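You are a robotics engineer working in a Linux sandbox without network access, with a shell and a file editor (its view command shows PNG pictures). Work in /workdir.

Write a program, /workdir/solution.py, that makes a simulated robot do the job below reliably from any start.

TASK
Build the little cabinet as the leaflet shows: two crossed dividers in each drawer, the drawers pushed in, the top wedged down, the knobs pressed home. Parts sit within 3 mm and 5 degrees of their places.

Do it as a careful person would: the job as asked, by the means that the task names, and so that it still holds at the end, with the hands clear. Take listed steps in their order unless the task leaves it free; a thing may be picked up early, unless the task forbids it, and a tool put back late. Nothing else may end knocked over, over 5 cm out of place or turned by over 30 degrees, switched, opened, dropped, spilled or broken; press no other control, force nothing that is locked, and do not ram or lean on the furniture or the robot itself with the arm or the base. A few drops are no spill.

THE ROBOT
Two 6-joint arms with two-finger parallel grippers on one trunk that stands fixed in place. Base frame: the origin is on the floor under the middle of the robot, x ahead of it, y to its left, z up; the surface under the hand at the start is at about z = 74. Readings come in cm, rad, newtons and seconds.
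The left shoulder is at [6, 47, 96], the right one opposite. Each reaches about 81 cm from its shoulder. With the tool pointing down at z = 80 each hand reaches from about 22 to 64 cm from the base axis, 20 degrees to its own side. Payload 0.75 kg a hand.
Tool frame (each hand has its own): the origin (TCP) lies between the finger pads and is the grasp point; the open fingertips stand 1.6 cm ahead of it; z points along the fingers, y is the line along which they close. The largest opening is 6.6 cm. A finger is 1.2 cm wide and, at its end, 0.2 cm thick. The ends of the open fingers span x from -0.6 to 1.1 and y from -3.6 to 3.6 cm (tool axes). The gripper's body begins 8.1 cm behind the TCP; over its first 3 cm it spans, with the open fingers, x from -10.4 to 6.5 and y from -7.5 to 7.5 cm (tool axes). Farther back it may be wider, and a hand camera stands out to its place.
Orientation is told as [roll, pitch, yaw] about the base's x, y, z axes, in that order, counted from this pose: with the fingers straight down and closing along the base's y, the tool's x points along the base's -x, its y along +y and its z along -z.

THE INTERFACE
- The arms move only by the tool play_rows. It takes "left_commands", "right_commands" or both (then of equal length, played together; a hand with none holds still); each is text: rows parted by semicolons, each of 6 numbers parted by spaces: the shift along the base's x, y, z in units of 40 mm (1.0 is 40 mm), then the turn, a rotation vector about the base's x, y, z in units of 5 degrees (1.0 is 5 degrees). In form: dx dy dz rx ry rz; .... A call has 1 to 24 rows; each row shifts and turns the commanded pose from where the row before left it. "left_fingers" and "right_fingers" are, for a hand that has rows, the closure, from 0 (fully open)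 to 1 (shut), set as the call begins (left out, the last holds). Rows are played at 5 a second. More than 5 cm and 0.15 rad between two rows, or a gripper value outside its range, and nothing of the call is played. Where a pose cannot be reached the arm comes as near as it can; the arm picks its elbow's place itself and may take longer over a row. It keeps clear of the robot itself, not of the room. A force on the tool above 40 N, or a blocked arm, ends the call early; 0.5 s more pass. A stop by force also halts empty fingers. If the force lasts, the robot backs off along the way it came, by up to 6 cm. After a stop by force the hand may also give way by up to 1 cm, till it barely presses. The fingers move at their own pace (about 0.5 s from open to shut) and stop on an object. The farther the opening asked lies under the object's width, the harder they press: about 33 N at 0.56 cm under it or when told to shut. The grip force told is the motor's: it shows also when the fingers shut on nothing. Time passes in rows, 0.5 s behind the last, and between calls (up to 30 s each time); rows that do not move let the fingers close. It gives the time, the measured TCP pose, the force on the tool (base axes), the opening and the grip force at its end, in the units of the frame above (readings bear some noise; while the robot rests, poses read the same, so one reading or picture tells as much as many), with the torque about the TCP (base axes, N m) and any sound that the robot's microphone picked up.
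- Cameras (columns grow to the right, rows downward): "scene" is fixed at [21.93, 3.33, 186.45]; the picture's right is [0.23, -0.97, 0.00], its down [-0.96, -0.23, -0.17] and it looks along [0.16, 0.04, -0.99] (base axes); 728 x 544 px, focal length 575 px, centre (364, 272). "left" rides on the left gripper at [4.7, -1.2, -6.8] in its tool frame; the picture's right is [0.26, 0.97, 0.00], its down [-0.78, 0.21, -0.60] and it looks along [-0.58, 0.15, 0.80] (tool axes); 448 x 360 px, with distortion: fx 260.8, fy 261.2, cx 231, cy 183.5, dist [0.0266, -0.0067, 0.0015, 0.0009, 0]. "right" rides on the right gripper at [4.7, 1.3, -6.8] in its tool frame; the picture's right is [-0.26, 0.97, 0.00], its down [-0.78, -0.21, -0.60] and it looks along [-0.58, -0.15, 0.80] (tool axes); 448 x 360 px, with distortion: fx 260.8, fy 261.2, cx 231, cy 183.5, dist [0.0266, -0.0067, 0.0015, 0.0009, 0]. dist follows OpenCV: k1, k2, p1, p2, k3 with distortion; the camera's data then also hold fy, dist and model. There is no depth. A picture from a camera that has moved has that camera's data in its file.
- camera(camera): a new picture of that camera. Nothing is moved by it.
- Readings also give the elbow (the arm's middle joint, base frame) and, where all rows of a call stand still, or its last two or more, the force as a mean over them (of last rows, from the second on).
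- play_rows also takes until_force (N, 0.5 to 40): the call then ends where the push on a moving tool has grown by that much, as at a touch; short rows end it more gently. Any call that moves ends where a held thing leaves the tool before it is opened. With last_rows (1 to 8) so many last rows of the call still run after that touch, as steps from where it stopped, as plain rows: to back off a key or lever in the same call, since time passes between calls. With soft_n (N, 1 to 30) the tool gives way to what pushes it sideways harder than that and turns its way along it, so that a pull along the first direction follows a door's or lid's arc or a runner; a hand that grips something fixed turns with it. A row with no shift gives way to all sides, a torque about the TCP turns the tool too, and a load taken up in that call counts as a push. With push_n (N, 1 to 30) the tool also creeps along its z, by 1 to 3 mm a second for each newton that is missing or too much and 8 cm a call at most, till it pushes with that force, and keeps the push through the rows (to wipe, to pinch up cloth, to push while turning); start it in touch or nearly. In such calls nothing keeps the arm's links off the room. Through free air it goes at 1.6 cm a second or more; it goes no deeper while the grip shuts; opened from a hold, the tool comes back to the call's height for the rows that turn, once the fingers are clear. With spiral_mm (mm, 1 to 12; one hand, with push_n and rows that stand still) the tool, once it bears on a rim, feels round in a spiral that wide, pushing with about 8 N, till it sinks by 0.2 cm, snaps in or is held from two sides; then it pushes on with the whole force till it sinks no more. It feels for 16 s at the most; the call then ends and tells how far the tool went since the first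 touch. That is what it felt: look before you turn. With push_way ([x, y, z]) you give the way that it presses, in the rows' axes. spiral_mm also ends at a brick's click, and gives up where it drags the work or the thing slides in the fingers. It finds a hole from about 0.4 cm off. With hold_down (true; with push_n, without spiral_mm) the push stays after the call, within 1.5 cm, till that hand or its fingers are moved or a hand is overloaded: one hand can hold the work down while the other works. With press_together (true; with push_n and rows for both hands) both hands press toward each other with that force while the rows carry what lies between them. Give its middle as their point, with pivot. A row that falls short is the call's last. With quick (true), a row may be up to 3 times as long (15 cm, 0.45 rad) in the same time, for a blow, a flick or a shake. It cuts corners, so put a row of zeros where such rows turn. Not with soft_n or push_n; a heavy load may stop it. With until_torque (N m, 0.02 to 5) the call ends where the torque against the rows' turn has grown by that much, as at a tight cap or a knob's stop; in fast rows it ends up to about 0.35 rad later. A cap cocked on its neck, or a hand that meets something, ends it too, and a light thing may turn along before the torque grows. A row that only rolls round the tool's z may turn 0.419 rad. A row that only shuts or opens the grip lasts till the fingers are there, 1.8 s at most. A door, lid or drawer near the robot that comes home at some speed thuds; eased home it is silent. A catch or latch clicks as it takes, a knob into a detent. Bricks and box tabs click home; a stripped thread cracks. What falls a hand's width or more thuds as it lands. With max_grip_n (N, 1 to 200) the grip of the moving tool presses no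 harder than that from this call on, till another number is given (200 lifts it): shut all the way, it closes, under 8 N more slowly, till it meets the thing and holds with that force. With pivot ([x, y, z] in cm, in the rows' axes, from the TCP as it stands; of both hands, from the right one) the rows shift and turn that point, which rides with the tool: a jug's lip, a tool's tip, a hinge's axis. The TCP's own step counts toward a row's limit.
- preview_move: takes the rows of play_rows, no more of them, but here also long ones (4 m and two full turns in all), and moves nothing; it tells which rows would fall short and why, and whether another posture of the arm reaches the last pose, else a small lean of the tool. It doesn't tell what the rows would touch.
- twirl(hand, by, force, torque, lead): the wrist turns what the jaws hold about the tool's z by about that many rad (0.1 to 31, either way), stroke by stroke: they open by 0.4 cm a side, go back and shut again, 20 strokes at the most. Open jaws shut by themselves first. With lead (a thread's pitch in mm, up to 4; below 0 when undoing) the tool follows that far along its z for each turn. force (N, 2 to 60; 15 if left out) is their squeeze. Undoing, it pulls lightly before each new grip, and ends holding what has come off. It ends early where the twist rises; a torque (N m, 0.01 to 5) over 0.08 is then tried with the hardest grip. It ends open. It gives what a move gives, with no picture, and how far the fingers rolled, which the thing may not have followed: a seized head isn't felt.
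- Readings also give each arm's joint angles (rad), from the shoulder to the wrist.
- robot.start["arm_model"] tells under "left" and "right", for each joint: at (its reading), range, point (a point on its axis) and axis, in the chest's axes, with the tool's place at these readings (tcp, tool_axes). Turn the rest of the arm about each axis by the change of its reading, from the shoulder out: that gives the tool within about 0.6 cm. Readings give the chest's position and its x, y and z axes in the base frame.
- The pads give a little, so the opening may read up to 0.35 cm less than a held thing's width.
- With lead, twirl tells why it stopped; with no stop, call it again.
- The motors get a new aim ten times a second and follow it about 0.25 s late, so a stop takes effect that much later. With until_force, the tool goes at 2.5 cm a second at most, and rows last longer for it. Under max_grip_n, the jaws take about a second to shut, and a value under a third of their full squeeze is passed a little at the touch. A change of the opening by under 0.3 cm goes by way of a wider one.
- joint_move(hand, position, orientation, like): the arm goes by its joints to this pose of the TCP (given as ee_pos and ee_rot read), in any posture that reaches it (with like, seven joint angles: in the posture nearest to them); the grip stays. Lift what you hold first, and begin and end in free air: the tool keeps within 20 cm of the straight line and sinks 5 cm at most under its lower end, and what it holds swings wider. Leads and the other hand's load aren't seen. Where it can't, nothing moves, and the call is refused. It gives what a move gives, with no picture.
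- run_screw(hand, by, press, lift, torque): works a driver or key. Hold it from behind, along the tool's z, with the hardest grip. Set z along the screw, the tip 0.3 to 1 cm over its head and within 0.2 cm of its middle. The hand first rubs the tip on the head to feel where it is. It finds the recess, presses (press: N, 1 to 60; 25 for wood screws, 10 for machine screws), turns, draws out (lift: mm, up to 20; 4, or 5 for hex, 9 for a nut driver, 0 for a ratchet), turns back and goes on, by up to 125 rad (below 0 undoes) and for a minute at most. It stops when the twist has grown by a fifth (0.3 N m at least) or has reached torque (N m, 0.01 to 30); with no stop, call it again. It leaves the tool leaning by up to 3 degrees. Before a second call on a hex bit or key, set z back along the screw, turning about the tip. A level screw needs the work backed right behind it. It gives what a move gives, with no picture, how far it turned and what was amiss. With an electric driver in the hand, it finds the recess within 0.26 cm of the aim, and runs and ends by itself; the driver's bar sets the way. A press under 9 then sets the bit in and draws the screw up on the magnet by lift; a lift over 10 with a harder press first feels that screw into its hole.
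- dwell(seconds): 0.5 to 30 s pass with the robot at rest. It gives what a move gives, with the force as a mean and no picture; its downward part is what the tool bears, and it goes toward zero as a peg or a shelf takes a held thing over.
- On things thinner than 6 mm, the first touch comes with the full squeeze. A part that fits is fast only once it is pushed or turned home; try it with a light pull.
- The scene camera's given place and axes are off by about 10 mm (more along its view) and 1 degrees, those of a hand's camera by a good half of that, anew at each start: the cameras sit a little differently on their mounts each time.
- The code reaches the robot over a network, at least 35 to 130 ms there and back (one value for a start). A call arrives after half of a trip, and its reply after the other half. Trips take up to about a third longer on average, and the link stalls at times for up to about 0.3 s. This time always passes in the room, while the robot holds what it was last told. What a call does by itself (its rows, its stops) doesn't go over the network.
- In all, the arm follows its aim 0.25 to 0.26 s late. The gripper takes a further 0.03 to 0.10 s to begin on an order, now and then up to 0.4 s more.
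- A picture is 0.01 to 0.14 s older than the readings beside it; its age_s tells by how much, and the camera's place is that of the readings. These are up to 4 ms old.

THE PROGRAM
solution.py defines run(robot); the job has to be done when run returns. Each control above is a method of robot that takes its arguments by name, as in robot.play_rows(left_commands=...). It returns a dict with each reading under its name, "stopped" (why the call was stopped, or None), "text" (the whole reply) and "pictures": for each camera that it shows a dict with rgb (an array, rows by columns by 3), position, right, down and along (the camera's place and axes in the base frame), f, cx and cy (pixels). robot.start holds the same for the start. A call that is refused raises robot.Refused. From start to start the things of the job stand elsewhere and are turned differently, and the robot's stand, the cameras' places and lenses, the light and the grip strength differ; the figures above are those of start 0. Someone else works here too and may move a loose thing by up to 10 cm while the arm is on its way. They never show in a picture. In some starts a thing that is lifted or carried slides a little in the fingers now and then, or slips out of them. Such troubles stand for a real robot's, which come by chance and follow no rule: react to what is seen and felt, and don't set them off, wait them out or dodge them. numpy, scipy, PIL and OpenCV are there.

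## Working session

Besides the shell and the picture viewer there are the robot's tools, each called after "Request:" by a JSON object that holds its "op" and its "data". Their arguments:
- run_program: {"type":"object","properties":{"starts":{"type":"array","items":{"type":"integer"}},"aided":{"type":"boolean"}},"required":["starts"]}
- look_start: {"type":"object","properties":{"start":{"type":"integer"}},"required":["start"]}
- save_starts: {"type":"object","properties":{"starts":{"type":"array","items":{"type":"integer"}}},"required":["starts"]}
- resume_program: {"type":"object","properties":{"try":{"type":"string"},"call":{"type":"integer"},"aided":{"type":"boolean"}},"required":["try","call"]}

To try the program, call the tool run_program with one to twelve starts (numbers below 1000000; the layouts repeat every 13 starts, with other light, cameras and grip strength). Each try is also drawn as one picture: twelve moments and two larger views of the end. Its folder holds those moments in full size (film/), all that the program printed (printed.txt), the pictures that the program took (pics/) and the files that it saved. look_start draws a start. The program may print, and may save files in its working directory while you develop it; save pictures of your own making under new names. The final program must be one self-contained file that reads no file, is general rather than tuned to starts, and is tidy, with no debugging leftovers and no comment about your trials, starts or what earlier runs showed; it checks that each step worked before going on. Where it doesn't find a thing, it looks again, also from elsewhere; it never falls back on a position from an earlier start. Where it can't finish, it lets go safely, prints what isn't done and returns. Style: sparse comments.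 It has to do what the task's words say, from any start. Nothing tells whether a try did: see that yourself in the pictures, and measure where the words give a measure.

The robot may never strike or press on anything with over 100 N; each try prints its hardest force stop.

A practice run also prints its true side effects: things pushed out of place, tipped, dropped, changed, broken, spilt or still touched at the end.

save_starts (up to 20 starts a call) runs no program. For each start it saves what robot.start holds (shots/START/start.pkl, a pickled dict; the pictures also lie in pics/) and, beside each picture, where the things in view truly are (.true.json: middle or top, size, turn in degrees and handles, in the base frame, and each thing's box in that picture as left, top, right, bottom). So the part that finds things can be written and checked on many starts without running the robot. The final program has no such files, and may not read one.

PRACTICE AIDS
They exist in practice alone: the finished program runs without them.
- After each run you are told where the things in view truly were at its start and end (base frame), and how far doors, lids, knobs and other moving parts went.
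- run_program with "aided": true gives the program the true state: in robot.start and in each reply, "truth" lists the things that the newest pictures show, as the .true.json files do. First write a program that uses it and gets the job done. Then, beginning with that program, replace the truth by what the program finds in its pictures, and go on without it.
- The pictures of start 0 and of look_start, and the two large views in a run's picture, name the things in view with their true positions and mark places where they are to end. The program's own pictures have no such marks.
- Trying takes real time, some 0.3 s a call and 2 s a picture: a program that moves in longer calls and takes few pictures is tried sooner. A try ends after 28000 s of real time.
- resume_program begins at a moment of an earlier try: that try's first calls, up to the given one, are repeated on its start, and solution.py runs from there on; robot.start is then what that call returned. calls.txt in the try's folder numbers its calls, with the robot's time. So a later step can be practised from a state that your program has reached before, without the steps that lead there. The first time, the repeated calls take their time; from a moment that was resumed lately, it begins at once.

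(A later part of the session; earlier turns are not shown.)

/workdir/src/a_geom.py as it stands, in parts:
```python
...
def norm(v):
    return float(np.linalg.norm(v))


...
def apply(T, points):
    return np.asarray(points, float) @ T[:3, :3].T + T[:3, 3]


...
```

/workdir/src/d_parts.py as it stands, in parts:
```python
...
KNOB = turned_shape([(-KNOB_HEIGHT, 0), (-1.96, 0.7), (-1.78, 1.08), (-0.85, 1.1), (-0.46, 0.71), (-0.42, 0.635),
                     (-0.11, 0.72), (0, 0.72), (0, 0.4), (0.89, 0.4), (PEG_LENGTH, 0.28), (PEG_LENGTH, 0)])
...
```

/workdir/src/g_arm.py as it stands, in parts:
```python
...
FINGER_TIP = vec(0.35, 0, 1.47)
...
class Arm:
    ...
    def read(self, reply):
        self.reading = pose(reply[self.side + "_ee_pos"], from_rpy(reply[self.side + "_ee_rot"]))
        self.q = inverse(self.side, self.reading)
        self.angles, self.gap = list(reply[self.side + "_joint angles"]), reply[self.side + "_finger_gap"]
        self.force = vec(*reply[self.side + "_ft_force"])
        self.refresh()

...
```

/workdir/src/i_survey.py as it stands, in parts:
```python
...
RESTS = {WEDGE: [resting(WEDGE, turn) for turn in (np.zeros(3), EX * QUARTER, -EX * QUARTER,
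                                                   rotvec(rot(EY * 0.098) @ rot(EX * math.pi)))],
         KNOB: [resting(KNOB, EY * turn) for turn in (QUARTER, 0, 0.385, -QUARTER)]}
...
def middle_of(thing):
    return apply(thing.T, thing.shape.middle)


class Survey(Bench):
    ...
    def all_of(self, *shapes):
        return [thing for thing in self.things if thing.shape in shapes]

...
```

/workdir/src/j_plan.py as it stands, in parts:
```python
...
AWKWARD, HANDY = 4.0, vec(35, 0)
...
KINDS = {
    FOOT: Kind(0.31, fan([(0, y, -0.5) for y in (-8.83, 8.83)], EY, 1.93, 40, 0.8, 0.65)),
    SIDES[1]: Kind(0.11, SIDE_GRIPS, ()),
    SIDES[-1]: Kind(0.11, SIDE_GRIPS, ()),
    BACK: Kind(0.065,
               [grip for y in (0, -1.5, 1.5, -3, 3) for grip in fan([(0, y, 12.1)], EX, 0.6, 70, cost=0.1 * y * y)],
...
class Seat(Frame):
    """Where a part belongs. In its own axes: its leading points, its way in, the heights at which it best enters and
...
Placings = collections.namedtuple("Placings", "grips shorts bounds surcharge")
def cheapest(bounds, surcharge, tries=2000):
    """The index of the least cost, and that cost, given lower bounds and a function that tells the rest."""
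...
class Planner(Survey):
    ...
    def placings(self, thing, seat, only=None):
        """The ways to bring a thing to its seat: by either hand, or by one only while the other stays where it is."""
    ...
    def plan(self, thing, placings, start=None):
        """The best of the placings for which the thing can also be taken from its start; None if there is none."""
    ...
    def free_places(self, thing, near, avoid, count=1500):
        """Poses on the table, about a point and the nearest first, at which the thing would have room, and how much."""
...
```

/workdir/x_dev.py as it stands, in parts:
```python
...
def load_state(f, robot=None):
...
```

Request:
{"op": "run_program", "data": {"starts": [200,201,202,203,204,205,206,207,208,209]}}

```text
start 200: the program ran to its end; ended at 2205 s after 1392 calls; force stops 0; side effects: none; picture: runs/050_start200/film.png
truly, at the start (base frame, cm): cabinet foot middle [41.0, 9.2, 75.1], turned -153.0 degrees; cabinet side middle [51.3, -7.8, 83.7], turned -90.0 degrees; cabinet side middle [51.3, -14.1, 83.7], turned -90.0 degrees; cabinet back middle [51.3, -19.7, 81.0], turned 0.0 degrees; cabinet top middle [32.7, -14.7, 76.0], turned -91.0 degrees; tusk wedge middle [59.3, 5.8, 74.6], turned 142.0 degrees; tusk wedge middle [63.2, -4.7, 74.6], turned 179.0 degrees; drawer box middle [34.0, 29.0, 75.8], turned -88.0 degrees; long divider middle [30.5, 44.0, 76.1], turned -90.0 degrees; short divider middle [35.0, 44.0, 76.1], turned -90.0 degrees; drawer box middle [45.5, 27.5, 75.8], turned -90.0 degrees; long divider middle [39.5, 44.0, 76.1], turned -90.0 degrees; short divider middle [44.0, 44.0, 76.1], turned -90.0 degrees; drawer box middle [57.4, 28.2, 75.8], turned -92.0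 degrees; long divider middle [48.5, 44.0, 76.1], turned -90.0 degrees; short divider middle [53.0, 44.0, 76.1], turned -90.0 degrees
truly, at the end (base frame, cm): cabinet foot middle [46.0, 8.1, 75.1], turned 99.0 degrees; cabinet side middle [45.0, 14.9, 83.7], turned -81.0 degrees; cabinet side middle [47.1, 1.4, 83.7], turned -81.0 degrees; cabinet back middle [50.7, 8.9, 82.6], turned 99.0 degrees; cabinet top middle [46.0, 8.1, 91.2], turned -81.0 degrees; tusk wedge middle [47.1, 0.8, 91.0], turned -81.0 degrees; tusk wedge middle [44.9, 15.5, 91.0], turned 99.0 degrees; drawer box middle [45.6, 8.1, 78.0], turned -81.0 degrees; drawer box middle [45.6, 8.1, 82.6], turned -81.0 degrees; drawer box middle [45.6, 8.1, 87.2], turned -81.0 degrees; drawer knob middle [40.2, 7.2, 82.9], turned -87.0 degrees; drawer knob middle [40.1, 7.3, 78.2], turned 101.0 degrees; drawer knob middle [40.2, 7.3, 87.5], turned 83.0 degrees; small frame middle [35.3, -83.0, 76.3], turned -90.0 degrees
back: the back sticks
back: the back sticks
back: the back sticks
back: the back sticks
back: the back sticks
back: the back sticks
bottom knob: the knob does not snap home
middle knob: the knob does not snap home
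middle knob: the knob does not snap home
top knob: the knob does not enter
The cabinet is built.

start 201: the program ran to its end; ended at 1606 s after 956 calls; force stops 0; side effects: none; picture: runs/050_start201/film.png
truly, at the start (base frame, cm): cabinet foot middle [45.5, 1.8, 75.1], turned 1.0 degrees; cabinet side middle [46.3, -12.9, 83.7], turned -90.0 degrees; cabinet side middle [46.3, -19.1, 83.7], turned -90.0 degrees; cabinet back middle [46.3, -24.7, 81.0], turned 0.0 degrees; cabinet top middle [28.9, -20.7, 76.0], turned -96.0 degrees; tusk wedge middle [44.4, -43.7, 74.6], turned 94.0 degrees; tusk wedge middle [25.3, -44.4, 74.6], turned -115.0 degrees; drawer box middle [26.3, 14.5, 75.8], turned -94.0 degrees; long divider middle [25.6, 39.0, 76.1], turned -90.0 degrees; short divider middle [30.0, 39.0, 76.1], turned -90.0 degrees; drawer box middle [38.3, 22.8, 75.8], turned -86.0 degrees; long divider middle [34.6, 39.0, 76.1], turned -90.0 degrees; short divider middle [39.0, 39.0, 76.1], turned -90.0 degrees; drawer box middle [57.7, 20.0, 75.8], turned -73.0 degrees; long divider middle [43.6, 39.0, 76.1], turned -90.0 degrees; short divider middle [48.0, 39.0, 76.1], turned -90.0 degrees
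truly, at the end (base frame, cm): 
middle knob: the knob does not snap home
top knob: no grip brings the knob to its place
top knob: no grip brings the knob to its place
top knob: no grip brings the knob to its place
top knob: no grip brings the knob to its place
top knob: no grip brings the knob to its place
top knob: no grip brings the knob to its place
top knob: no grip brings the knob to its place
top knob: no grip brings the knob to its place
Not done, because no grip brings the knob to its place: top knob, last check

start 202: the program ran to its end; ended at 1551 s after 996 calls; force stops 0; side effects: none; picture: runs/050_start202/film.png
truly, at the start (base frame, cm): cabinet foot middle [38.8, 2.4, 75.1], turned -66.0 degrees; cabinet side middle [56.3, -12.9, 83.7], turned -90.0 degrees; cabinet side middle [56.3, -19.1, 83.7], turned -90.0 degrees; cabinet back middle [56.3, -24.7, 81.0], turned 0.0 degrees; cabinet top middle [38.6, -22.8, 76.0], turned -85.0 degrees; tusk wedge middle [44.4, -45.8, 74.6], turned -31.0 degrees; tusk wedge middle [57.6, -31.0, 74.6], turned 51.0 degrees; drawer box middle [37.5, 23.0, 75.8], turned -87.0 degrees; long divider middle [35.6, 39.0, 76.1], turned -90.0 degrees; short divider middle [40.0, 39.0, 76.1], turned -90.0 degrees; drawer box middle [49.9, 23.7, 75.8], turned -95.0 degrees; long divider middle [44.6, 39.0, 76.1], turned -90.0 degrees; short divider middle [49.0, 39.0, 76.1], turned -90.0 degrees; drawer box middle [63.4, 22.0, 75.8], turned -94.0 degrees; long divider middle [53.6, 39.0, 76.1], turned -90.0 degrees; short divider middle [58.0, 39.0, 76.1], turned -90.0 degrees
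truly, at the end (base frame, cm): cabinet foot middle [43.8, 3.4, 75.1], turned -98.0 degrees; cabinet side middle [44.9, 10.1, 83.7], turned -98.0 degrees; cabinet side middle [42.9, -3.5, 83.8], turned -98.0 degrees; cabinet top middle [43.8, 3.3, 91.2], turned -98.0 degrees; tusk wedge middle [42.7, -4.1, 91.1], turned -98.0 degrees; tusk wedge middle [44.9, 10.7, 91.0], turned 82.0 degrees; drawer box middle [43.4, 3.5, 78.0], turned -98.0 degrees; drawer box middle [43.4, 3.5, 82.6], turned -98.0 degrees; drawer box middle [43.4, 3.4, 87.2], turned -98.0 degrees; drawer knob middle [38.1, 4.3, 82.8], turned 80.0 degrees; drawer knob middle [38.1, 4.2, 87.4], turned 76.0 degrees
foot: the foot has been moved
The cabinet is built.

start 203: the program ran to its end; ended at 1360 s after 860 calls; force stops 0; side effects: none; picture: runs/050_start203/film.png
truly, at the start (base frame, cm): cabinet foot middle [49.1, 0.2, 75.1], turned 176.0 degrees; cabinet side middle [46.3, -12.9, 83.7], turned -90.0 degrees; cabinet side middle [46.3, -19.1, 83.7], turned -90.0 degrees; cabinet back middle [46.3, -24.7, 81.0], turned 0.0 degrees; cabinet top middle [30.5, -20.1, 76.0], turned -91.0 degrees; tusk wedge middle [40.0, -44.0, 74.6], turned 98.0 degrees; drawer box middle [26.9, 21.7, 75.8], turned -100.0 degrees; long divider middle [25.6, 39.0, 76.1], turned -90.0 degrees; short divider middle [30.0, 39.0, 76.1], turned -90.0 degrees; drawer box middle [41.1, 22.3, 75.8], turned -98.0 degrees; long divider middle [34.6, 39.0, 76.1], turned -90.0 degrees; short divider middle [39.0, 39.0, 76.1], turned -90.0 degrees; drawer box middle [54.2, 17.5, 75.8], turned -96.0 degrees; long divider middle [43.6, 39.0, 76.1], turned -90.0 degrees; short divider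 middle [48.0, 39.0, 76.1], turned -90.0 degrees; drawer knob middle [31.2, -51.8, 75.5], turned 41.0 degrees
truly, at the end (base frame, cm): cabinet foot middle [46.2, 1.4, 75.1], turned 80.0 degrees; cabinet side middle [47.3, 8.2, 83.7], turned -99.0 degrees; cabinet side middle [45.1, -5.3, 83.7], turned -100.0 degrees; cabinet top middle [46.2, 1.4, 91.2], turned 80.0 degrees; tusk wedge middle [47.4, 8.8, 91.0], turned 80.0 degrees; tusk wedge middle [44.9, -5.9, 91.0], turned -100.0 degrees; drawer box middle [45.7, 1.5, 87.2], turned -100.0 degrees; drawer box middle [45.8, 1.6, 82.6], turned -100.0 degrees; drawer box middle [45.7, 1.5, 78.0], turned -100.0 degrees; drawer knob middle [40.4, 2.4, 78.2], turned 77.0 degrees; drawer knob middle [40.4, 2.4, 87.5], turned -95.0 degrees; drawer knob middle [40.5, 2.5, 82.8], turned 84.0 degrees
The cabinet is built.

start 204: the program ran to its end; ended at 1596 s after 922 calls; force stops 0; side effects: none; picture: runs/050_start204/film.png
truly, at the start (base frame, cm): cabinet foot middle [36.3, 3.6, 75.1], turned -35.0 degrees; cabinet side middle [46.3, -12.8, 83.7], turned -90.0 degrees; cabinet side middle [46.3, -19.1, 83.7], turned -90.0 degrees; cabinet back middle [46.3, -24.7, 81.0], turned 0.0 degrees; cabinet top middle [27.0, -21.2, 76.0], turned -92.0 degrees; tusk wedge middle [32.7, -47.8, 74.6], turned 5.0 degrees; tusk wedge middle [46.4, -49.4, 74.6], turned 9.0 degrees; drawer box middle [25.5, 22.6, 75.8], turned -91.0 degrees; long divider middle [25.5, 39.0, 76.1], turned -90.0 degrees; short divider middle [30.0, 39.0, 76.1], turned -90.0 degrees; drawer box middle [40.0, 23.1, 75.8], turned -80.0 degrees; long divider middle [34.5, 39.0, 76.1], turned -90.0 degrees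; short divider middle [39.0, 39.0, 76.1], turned -90.0 degrees; drawer box middle [52.7, 22.4, 75.8], turned -88.0 degrees; long divider middle [43.5, 39.0, 76.1], turned -90.0 degrees; short divider middle [48.0, 39.0, 76.1], turned -90.0 degrees
truly, at the end (base frame, cm): cabinet foot middle [44.3, 2.6, 75.1], turned 80.0 degrees; cabinet side middle [45.5, 9.3, 83.7], turned -100.0 degrees; cabinet side middle [43.2, -4.1, 83.7], turned -100.0 degrees; cabinet top middle [44.3, 2.6, 91.2], turned 80.0 degrees; tusk wedge middle [45.6, 9.9, 91.0], turned 80.0 degrees; tusk wedge middle [43.0, -4.7, 91.0], turned -100.0 degrees; drawer box middle [43.9, 2.8, 87.2], turned -100.0 degrees; drawer box middle [43.9, 2.7, 78.0], turned -100.0 degrees; drawer box middle [43.9, 2.6, 82.6], turned -100.0 degrees; drawer knob middle [38.6, 3.7, 87.5], turned 85.0 degrees; drawer knob middle [38.6, 3.7, 78.2], turned -99.0 degrees; drawer knob middle [38.5, 3.6, 82.9], turned 62.0 degrees; glue bottle middle [7.0, 79.8, 112.5], turned 0.0 degrees
foot: the foot has been moved
The cabinet is built.

start 205: the program ran to its end; ended at 1926 s after 1331 calls; force stops 0; side effects: none; picture: runs/050_start205/film.png
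truly, at the start (base frame, cm): cabinet foot middle [49.7, 4.9, 75.1], turned 96.0 degrees; cabinet side middle [51.3, -7.8, 83.7], turned -90.0 degrees; cabinet side middle [51.3, -14.1, 83.7], turned -90.0 degrees; cabinet back middle [51.3, -19.7, 81.0], turned 0.0 degrees; cabinet top middle [34.5, -10.7, 76.0], turned -89.0 degrees; tusk wedge middle [49.9, -30.9, 74.6], turned -76.0 degrees; tusk wedge middle [28.1, -33.1, 74.6], turned 126.0 degrees; drawer box middle [32.6, 28.5, 75.8], turned -92.0 degrees; long divider middle [30.5, 44.0, 76.1], turned -90.0 degrees; short divider middle [35.0, 44.0, 76.1], turned -90.0 degrees; drawer box middle [46.4, 28.0, 75.8], turned -92.0 degrees; long divider middle [39.5, 44.0, 76.1], turned -90.0 degrees; short divider middle [44.0, 44.0, 76.1], turned -90.0 degrees; drawer box middle [60.8, 26.0, 75.8], turned -116.0 degrees; long divider middle [48.5, 44.0, 76.1], turned -90.0 degrees; short divider middle [53.0, 44.0, 76.1], turned -90.0 degrees
truly, at the end (base frame, cm): cabinet foot middle [49.7, 8.6, 75.1], turned 91.0 degrees; cabinet side middle [49.6, 15.4, 83.7], turned -89.0 degrees; cabinet side middle [49.8, 1.8, 83.7], turned -89.0 degrees; cabinet top middle [49.6, 8.6, 91.2], turned -89.0 degrees; tusk wedge middle [49.6, 16.0, 91.0], turned 91.0 degrees; tusk wedge middle [49.7, 1.2, 91.0], turned -90.0 degrees; drawer box middle [49.2, 8.6, 78.0], turned -89.0 degrees; drawer box middle [49.2, 8.5, 82.6], turned -89.0 degrees; drawer box middle [49.2, 8.5, 87.2], turned -89.0 degrees; long divider middle [49.6, 8.5, 82.7], turned 91.0 degrees; drawer knob middle [43.9, 8.5, 87.4], turned -88.0 degrees; drawer knob middle [43.8, 8.6, 78.3], turned 87.0 degrees; drawer knob middle [43.8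, 8.5, 82.8], turned -96.0 degrees; glue bottle middle [12.0, 84.8, 112.5], turned 0.0 degrees; small frame middle [35.3, -83.0, 76.3], turned -90.0 degrees
left side: the left side does not enter
left side: the left side does not enter
left side: the left side does not enter
left side: the left side does not enter
left side: the left side does not enter
The cabinet is built.

start 206: the program ran to its end; ended at 1546 s after 942 calls; force stops 0; side effects: none; picture: runs/050_start206/film.png
truly, at the start (base frame, cm): cabinet foot middle [40.4, 12.1, 75.1], turned 156.0 degrees; cabinet side middle [51.3, -2.8, 83.7], turned -90.0 degrees; cabinet side middle [51.3, -9.1, 83.7], turned -90.0 degrees; cabinet back middle [51.3, -14.7, 81.0], turned 0.0 degrees; cabinet top middle [32.8, -10.3, 76.0], turned -97.0 degrees; tusk wedge middle [56.3, 13.2, 74.6], turned 19.0 degrees; tusk wedge middle [55.9, -22.3, 74.6], turned -15.0 degrees; drawer box middle [32.5, 34.1, 75.8], turned -92.0 degrees; long divider middle [30.5, 49.0, 76.1], turned -90.0 degrees; short divider middle [35.0, 49.0, 76.1], turned -90.0 degrees; drawer box middle [45.8, 32.1, 75.8], turned -90.0 degrees; long divider middle [39.5, 49.0, 76.1], turned -90.0 degrees; short divider middle [44.0, 49.0, 76.1], turned -90.0 degrees; drawer box middle [60.1, 34.2, 75.8], turned -70.0 degrees; long divider middle [48.5, 49.0, 76.1], turned -90.0 degrees; short divider middle [53.0, 49.0, 76.1], turned -90.0 degrees
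truly, at the end (base frame, cm): cabinet foot middle [44.4, 12.0, 75.1], turned 90.0 degrees; cabinet side middle [44.4, 18.8, 83.7], turned -89.0 degrees; cabinet side middle [44.5, 5.1, 83.7], turned -90.0 degrees; cabinet back middle [49.1, 12.1, 82.6], turned 90.0 degrees; cabinet top middle [44.4, 12.0, 91.2], turned -90.0 degrees; tusk wedge middle [44.3, 19.4, 91.0], turned 91.0 degrees; tusk wedge middle [44.5, 4.6, 91.0], turned -89.0 degrees; drawer box middle [44.0, 12.1, 87.2], turned -90.0 degrees; drawer box middle [44.0, 11.9, 82.6], turned -90.0 degrees; drawer box middle [44.0, 12.0, 78.0], turned -90.0 degrees; drawer knob middle [38.5, 12.0, 87.5], turned -94.0 degrees; drawer knob middle [38.6, 12.0, 78.2], turned -91.0 degrees; drawer knob middle [38.6, 11.9, 82.8], turned 93.0 degrees; glue bottle middle [12.0, 89.8, 112.5], turned 0.0 degrees; small frame middle [35.3, -78.0, 76.3], turned -90.0 degrees
The cabinet is built.

start 207: the program ran to its end; ended at 428 s after 245 calls; force stops 0; side effects: none; picture: runs/050_start207/film.png
truly, at the start (base frame, cm): cabinet foot middle [57.5, 12.2, 75.1], turned 9.0 degrees; cabinet side middle [56.3, -2.9, 83.7], turned -90.0 degrees; cabinet side middle [56.3, -9.1, 83.7], turned -90.0 degrees; cabinet back middle [56.3, -14.7, 81.0], turned 0.0 degrees; cabinet top middle [39.4, -9.1, 76.0], turned 76.0 degrees; tusk wedge middle [48.5, -33.4, 74.6], turned -173.0 degrees; tusk wedge middle [68.1, -20.0, 74.6], turned -147.0 degrees; drawer box middle [38.6, 31.3, 75.8], turned -94.0 degrees; long divider middle [35.6, 49.0, 76.1], turned -90.0 degrees; short divider middle [40.0, 49.0, 76.1], turned -90.0 degrees; drawer box middle [50.8, 29.1, 75.8], turned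 -92.0 degrees; long divider middle [44.6, 49.0, 76.1], turned -90.0 degrees; short divider middle [49.0, 49.0, 76.1], turned -90.0 degrees; drawer box middle [64.2, 32.3, 75.8], turned -97.0 degrees; long divider middle [53.6, 49.0, 76.1], turned -90.0 degrees; short divider middle [58.0, 49.0, 76.1], turned -90.0 degrees
truly, at the end (base frame, cm): cabinet foot middle [42.9, 12.5, 75.1], turned 83.0 degrees; cabinet side middle [43.8, 19.3, 83.7], turned -97.0 degrees; cabinet side middle [42.1, 5.7, 83.7], turned -97.0 degrees; cabinet back middle [58.4, 9.7, 74.3], turned 77.0 degrees; cabinet top middle [39.4, -9.1, 76.0], turned 76.0 degrees; tusk wedge middle [48.5, -33.4, 74.6], turned -173.0 degrees; tusk wedge middle [68.1, -20.0, 74.6], turned -147.0 degrees; drawer box middle [38.6, 31.3, 75.8], turned -94.0 degrees; long divider middle [35.6, 49.0, 76.1], turned -90.0 degrees; short divider middle [40.0, 49.0, 76.1], turned -90.0 degrees; drawer box middle [50.8, 29.1, 75.8], turned -92.0 degrees; long divider middle [44.6, 49.0, 76.1], turned -90.0 degrees; short divider middle [49.0, 49.0, 76.1], turned -90.0 degrees; drawer box middle [64.2, 32.3, 75.8], turned -97.0 degrees; long divider middle [53.6, 49.0, 76.1], turned -90.0 degrees; short divider middle [58.0, 49.0, 76.1], turned -90.0 degrees
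back: the back sticks
back: the left arm cannot reach
back: the left arm cannot reach
back: the left arm cannot reach
back: the left arm cannot reach
back: the left arm cannot reach
back: the left arm cannot reach
back: the left arm cannot reach
Not done, because the left arm cannot reach: back, long divider 1, short divider 1, long divider 2, short divider 2, long divider 3, short divider 3, bottom drawer, middle drawer, top drawer, top, left wedge, right wedge, bottom knob, middle knob, top knob, last check

start 208: the program ran to its end; ended at 1875 s after 1146 calls; force stops 0; side effects: none; picture: runs/050_start208/film.png
truly, at the start (base frame, cm): cabinet foot middle [51.0, 7.7, 75.1], turned 78.0 degrees; cabinet side middle [51.3, -7.9, 83.7], turned -90.0 degrees; cabinet side middle [51.3, -14.1, 83.7], turned -90.0 degrees; cabinet back middle [51.3, -19.7, 81.0], turned 0.0 degrees; cabinet top middle [33.0, -11.1, 76.0], turned -95.0 degrees; tusk wedge middle [54.0, -30.4, 74.6], turned -61.0 degrees; tusk wedge middle [47.3, -37.9, 74.6], turned -6.0 degrees; drawer box middle [32.4, 26.7, 75.8], turned -96.0 degrees; long divider middle [30.6, 44.0, 76.1], turned -90.0 degrees; short divider middle [35.0, 44.0, 76.1], turned -90.0 degrees; drawer box middle [44.5, 28.1, 75.8], turned -91.0 degrees; long divider middle [39.6, 44.0, 76.1], turned -90.0 degrees; short divider middle [44.0, 44.0, 76.1], turned -90.0 degrees; drawer box middle [56.5, 28.2, 75.8], turned -92.0 degrees; long divider middle [48.6, 44.0, 76.1], turned -90.0 degrees; short divider middle [53.0, 44.0, 76.1], turned -90.0 degrees
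truly, at the end (base frame, cm): cabinet foot middle [50.1, 8.9, 75.1], turned 89.0 degrees; cabinet side middle [50.2, 15.7, 83.7], turned -91.0 degrees; cabinet side middle [50.1, 2.1, 83.7], turned -91.0 degrees; cabinet top middle [50.1, 8.9, 91.2], turned -91.0 degrees; tusk wedge middle [50.0, 1.5, 91.0], turned -91.0 degrees; tusk wedge middle [50.1, 16.3, 91.0], turned 90.0 degrees; drawer box middle [49.7, 8.9, 78.0], turned -91.0 degrees; drawer box middle [49.7, 9.0, 82.6], turned -91.0 degrees; drawer knob middle [44.2, 9.0, 82.9], turned 91.0 degrees; drawer knob middle [44.2, 8.9, 78.2], turned -89.0 degrees; drawer knob middle [44.2, 9.0, 87.5], turned 72.0 degrees; small frame middle [35.3, -83.0, 76.3], turned -90.0 degrees
foot: the knob is not where it was
left wedge: a move failed: stopped in row 1 (right hand): the held thing left the tool; the commanded pose is now the measured one
left wedge: the right arm falls short
bottom knob: the knob does not snap home
bottom knob: the knob does not snap home
bottom knob: the knob does not snap home
middle knob: the knob does not snap home
The cabinet is built.

start 209: the program ran to its end; ended at 2092 s after 1147 calls; force stops 0; side effects: none; picture: runs/050_start209/film.png
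truly, at the start (base frame, cm): cabinet foot middle [41.8, 2.0, 75.1], turned -177.0 degrees; cabinet side middle [56.3, -12.9, 83.7], turned -90.0 degrees; cabinet side middle [56.3, -19.1, 83.7], turned -90.0 degrees; cabinet back middle [56.3, -24.7, 81.0], turned 0.0 degrees; cabinet top middle [38.8, -18.2, 76.0], turned -98.0 degrees; tusk wedge middle [31.4, -32.4, 74.6], turned 164.0 degrees; tusk wedge middle [51.1, -43.8, 74.6], turned 157.0 degrees; drawer box middle [38.2, 20.7, 75.8], turned -93.0 degrees; long divider middle [35.6, 39.0, 76.1], turned -90.0 degrees; short divider middle [40.0, 39.0, 76.1], turned -90.0 degrees; drawer box middle [50.8, 20.2, 75.8], turned -83.0 degrees; long divider middle [44.6, 39.0, 76.1], turned -90.0 degrees; short divider middle [49.0, 39.0, 76.1], turned -90.0 degrees; drawer box middle [63.2, 22.5, 75.8], turned -90.0 degrees; long divider middle [53.6, 39.0, 76.1], turned -90.0 degrees; short divider middle [58.0, 39.0, 76.1], turned -90.0 degrees
truly, at the end (base frame, cm): cabinet foot middle [45.2, 1.9, 75.1], turned -99.0 degrees; cabinet side middle [46.3, 8.7, 83.7], turned -99.0 degrees; cabinet side middle [44.2, -4.8, 83.7], turned -99.0 degrees; cabinet top middle [45.2, 1.9, 91.2], turned -99.0 degrees; tusk wedge middle [44.0, -5.4, 91.0], turned -99.0 degrees; tusk wedge middle [46.4, 9.2, 91.0], turned 81.0 degrees; drawer box middle [44.8, 2.0, 78.0], turned -99.0 degrees; drawer knob middle [39.5, 3.0, 82.8], turned -105.0 degrees; drawer knob middle [21.0, 2.6, 5.5], turned -145.0 degrees; drawer knob middle [39.4, 2.8, 78.3], turned 107.0 degrees; glue bottle middle [17.0, 79.8, 112.5], turned 0.0 degrees
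bottom knob: a move failed: stopped in row 24 (right hand): the held thing left the tool; the commanded pose is now the measured one
middle knob: the right arm falls short
top knob: no knob is to be seen
top knob: no knob is to be seen
top knob: no knob is to be seen
top knob: no knob is to be seen
top knob: no knob is to be seen
top knob: no knob is to be seen
top knob: no knob is to be seen
top knob: no knob is to be seen
Not done, because no knob is to be seen: top knob, last check
```

```bash
cd /workdir; cat runs/04[45]_*/log.txt | grep RECOVER | sed 's/.*RECOVER \(True\|False\) //; s/\[.*//' | cut -c1-70 | sort | uniq -c | sort -rn | head -24; ls runs/050_start207/pics | grep png | tr '\n' ' '
```

```text
     40 no grip brings the wedge to its place 
     26 the foot is not where it was 
     24 the back does not enter 
     13 the knob does not snap home 
     10 the fingers missed the knob 
     10 no wedge is to be seen 
      9 the drawer sticks 
      8 the knob is not where it was 
      7 no hand can hold the cabinet down 
      6 the wedge is not where it was 
      5 no grip brings the knob to its place 
      5 no grip brings the back to its place 
      4 the top does not enter 
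      4 the right arm finds no free way 
      4 the right arm cannot reach 
      4 the foot has been moved 
      4 a move failed: stopped in row 4 (right hand): the force on the tool pa
      3 the knob does not enter 
      3 a move failed: stopped in row 7 (right hand): the force on the tool pa
      3 a move failed: stopped in row 3 (right hand): the force on the tool pa
      2 the wedge has slid in the fingers 
      2 the wedge has been moved 
      2 the wedge does not enter 
      2 the back sticks 
000_left.png 000_right.png 000_scene.png 003_scene.png 006_scene.png 009_scene.png 012_right.png 016_right.png 022_right.png 025_right.png 029_right.png 033_left.png 036_left.png 039_left.png 041_left.png 044_left.png 048_scene.png 049_scene.png 053_left.png 057_right.png 062_left.png 067_left.png 076_left.png 085_left.png 086_scene.png 091_left.png 098_left.png 101_left.png 103_left.png 106_right.png 112_left.png 113_right.png 119_left.png 120_right.png 125_left.png 126_right.png 131_left.png 132_right.png 138_left.png 139_right.png 141_left.png 142_right.png 148_left.png 149_scene.png 152_right.png 159_right.png 161_right.png 163_right.png 165_left.png 171_left.png 172_right.png 174_left.png 175_right.png 179_right.png 180_scene.png 185_right.png 191_right.png 196_right.png 199_left.png 207_left.png 212_left.png 214_left.png 217_right.png 221_left.png 222_right.png 224_left.png 225_right.png 232_left.png 233_right.png 235_left.png 236_right.png 238_left.png 239_right.png 241_left.png 242_right.png 244_left.png 245_right.png 247_left.png 248_right.png 251_left.png 254_scene.png 255_scene.png 256_left.png 257_scene.png 258_scene.png 259_left.png 260_scene.png 261_scene.png 262_left.png 263_scene.png 265_left.png 273_left.png 274_scene.png 
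```

View /workdir/runs/050_start201/film.png

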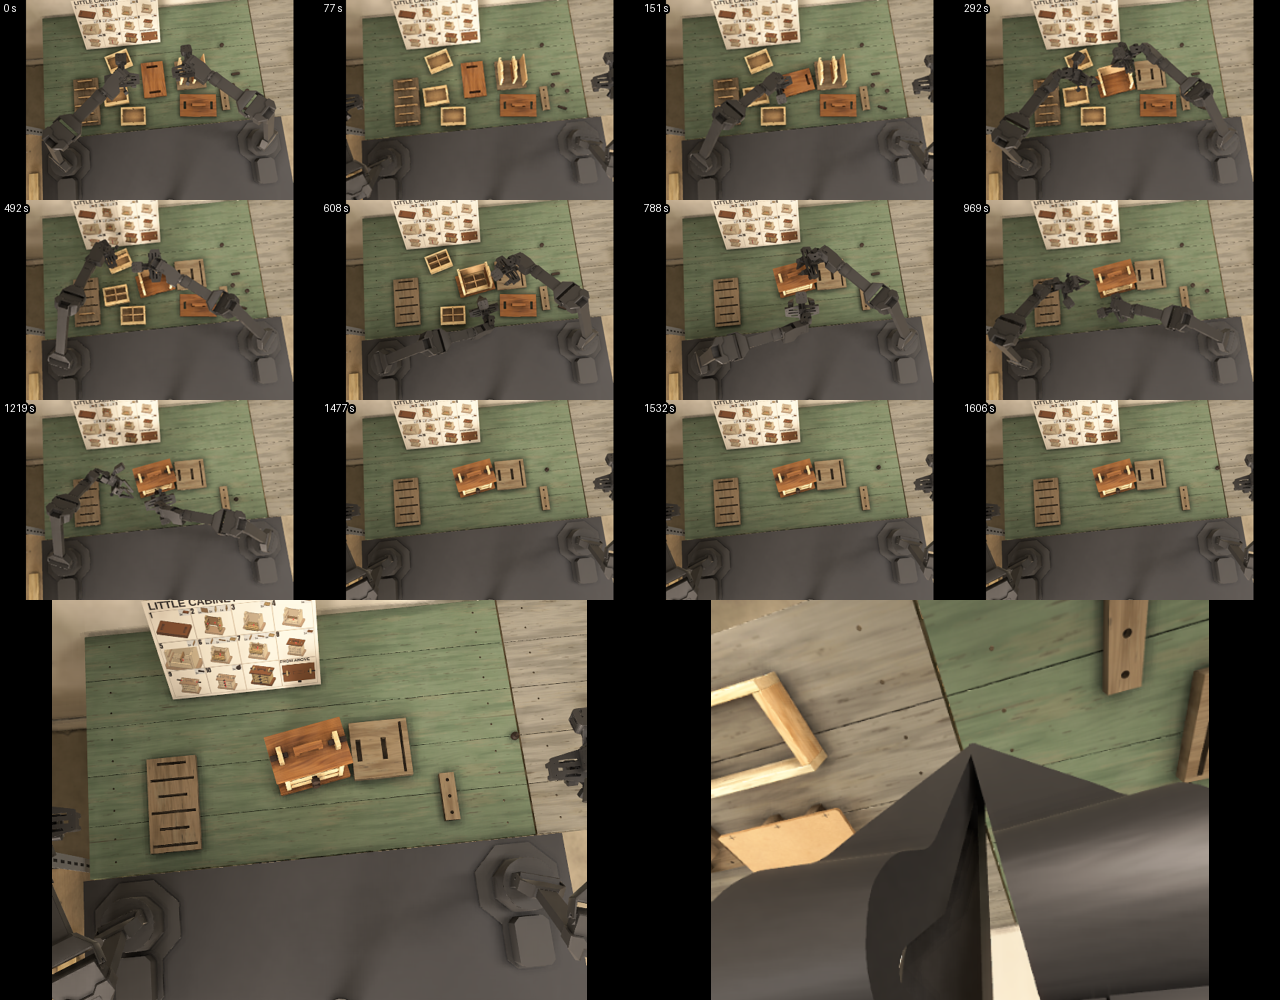

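```bash
cd /workdir; cat > t92.py <<'E'
exec(open('dev.py').read())
j=load_state('runs/045_start56/k309.pkl'); j.__class__=Job
w=[t for t in j.all_of(KNOB) if t.parent is None][0]; j.spots=[s for s in j.spots if norm(s.place-w.place)>4]
print(middle_of(w),w.T[2,:3],[(s.name,s.place) for s in j.spots])
K=KINDS[KNOB]; grips=K.grips+K.table_grips
e=j.plan(w, Placings(grips, (0.0,), np.tile([[g.cost] for g in grips], (2, 1, 1)), lambda *_: 0.0))
print('easiest',e and (e.cost,e.grip.T[:3,2]))
P=j.free_places(w,HANDY,()); print(len(P))
for T,g in P[:12]:
    pl=j.placings(w,Seat(T)); p=j.plan(w,pl); print(T[2,:3],T[:2,3],p and p.cost, cheapest(pl.bounds,pl.surcharge)[1])
for g in K.table_grips:
    T=w.T@g.T; T2=RESTS[KNOB][1]@g.T
    print(g.T[:3,2],g.T[:3,0], 'take z',T[2,2].round(2),'tipz',apply(T,FINGER_TIP)[2].round(2),'put z',T2[2,2].round(2))
E
OMP_NUM_THREADS=1 python3 t92.py; python3 - <<'E'
import cv2,glob,numpy as np
def g(fs,out,cols):
    ims=[]
    for f in fs:
        im=cv2.resize(cv2.imread(f)[::-1,::-1].copy(),(448,360)); cv2.putText(im,f.split('/')[-1],(5,18),0,0.6,(0,255,255),1); ims.append(im)
    while len(ims)%cols: ims.append(ims[0]*0)
    cv2.imwrite(out,np.vstack([np.hstack(ims[i:i+cols]) for i in range(0,len(ims),cols)]))
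import os
fs=sorted(glob.glob('runs/050_start201/pics/*_right.png'),key=lambda f:int(os.path.basename(f).split('_')[0]))
g(fs[-12:],'v/a.png',4)
g([f'runs/050_start207/pics/{n}.png' for n in '212_left 214_left 217_right 221_left 222_right 225_right 232_left 233_right 239_right 247_left 248_right 251_left'.split()],'v/b.png',4)
E
```

```text
[ 44.97 -34.81  75.5 ] [ 1.  0. -0.] [('wedge', array([56.25,  4.  , 74.  ]))]
easiest None
607
[0. 0. 1.] [33.65  1.49] None inf
[0. 0. 1.] [33.33 -0.34] None 1.4448170787142032
[0. 0. 1.] [33.37  0.27] None 2.3955585873619194
[-1.  0.  0.] [32.94 -1.15] None 0.5970976162731505
[0. 0. 1.] [33.43  1.29] None inf
[-1.  0.  0.] [32.73  0.76] None inf
[-1.  0.  0.] [32.84  1.38] None 0.9424440615480932
[-1.  0.  0.] [32.95 -1.58] None 0.6699834589273144
[0. 0. 1.] [32.16  0.68] None inf
[0. 0. 1.] [33.28  1.94] None 2.0213273139584467
[-1.  0.  0.] [32.6  -1.28] None 2.048099161469565
[0. 0. 1.] [32.69  0.04] None inf
[ 0.42  0.   -0.91] [-0.91  0.   -0.42] take z 0.42 tipz 74.86 put z -0.91
[ 0.42  0.   -0.91] [ 0.91 -0.    0.42] take z 0.42 tipz 74.86 put z -0.91
[ 0.19  0.   -0.98] [-0.98  0.   -0.19] take z 0.19 tipz 74.75 put z -0.98
[ 0.19  0.   -0.98] [ 0.98 -0.    0.19] take z 0.19 tipz 74.75 put z -0.98
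[-0.05  0.   -1.  ] [-1.    0.    0.05] take z -0.05 tipz 74.63 put z -1.0
[-0.05  0.   -1.  ] [ 1.    0.   -0.05] take z -0.05 tipz 74.63 put z -1.0
[-0.29  0.   -0.96] [-0.96  0.    0.29] take z -0.29 tipz 74.51 put z -0.96
[-0.29  0.   -0.96] [ 0.96  0.   -0.29] take z -0.29 tipz 74.51 put z -0.96
[-0.52  0.   -0.86] [-0.86  0.    0.52] take z -0.51 tipz 74.4 put z -0.86
[-0.52  0.   -0.86] [ 0.86  0.   -0.52] take z -0.51 tipz 74.4 put z -0.86
[-0.71  0.   -0.71] [-0.71  0.    0.71] take z -0.71 tipz 74.3 put z -0.71
[-0.71  0.   -0.71] [ 0.71  0.   -0.71] take z -0.71 tipz 74.3 put z -0.71
```

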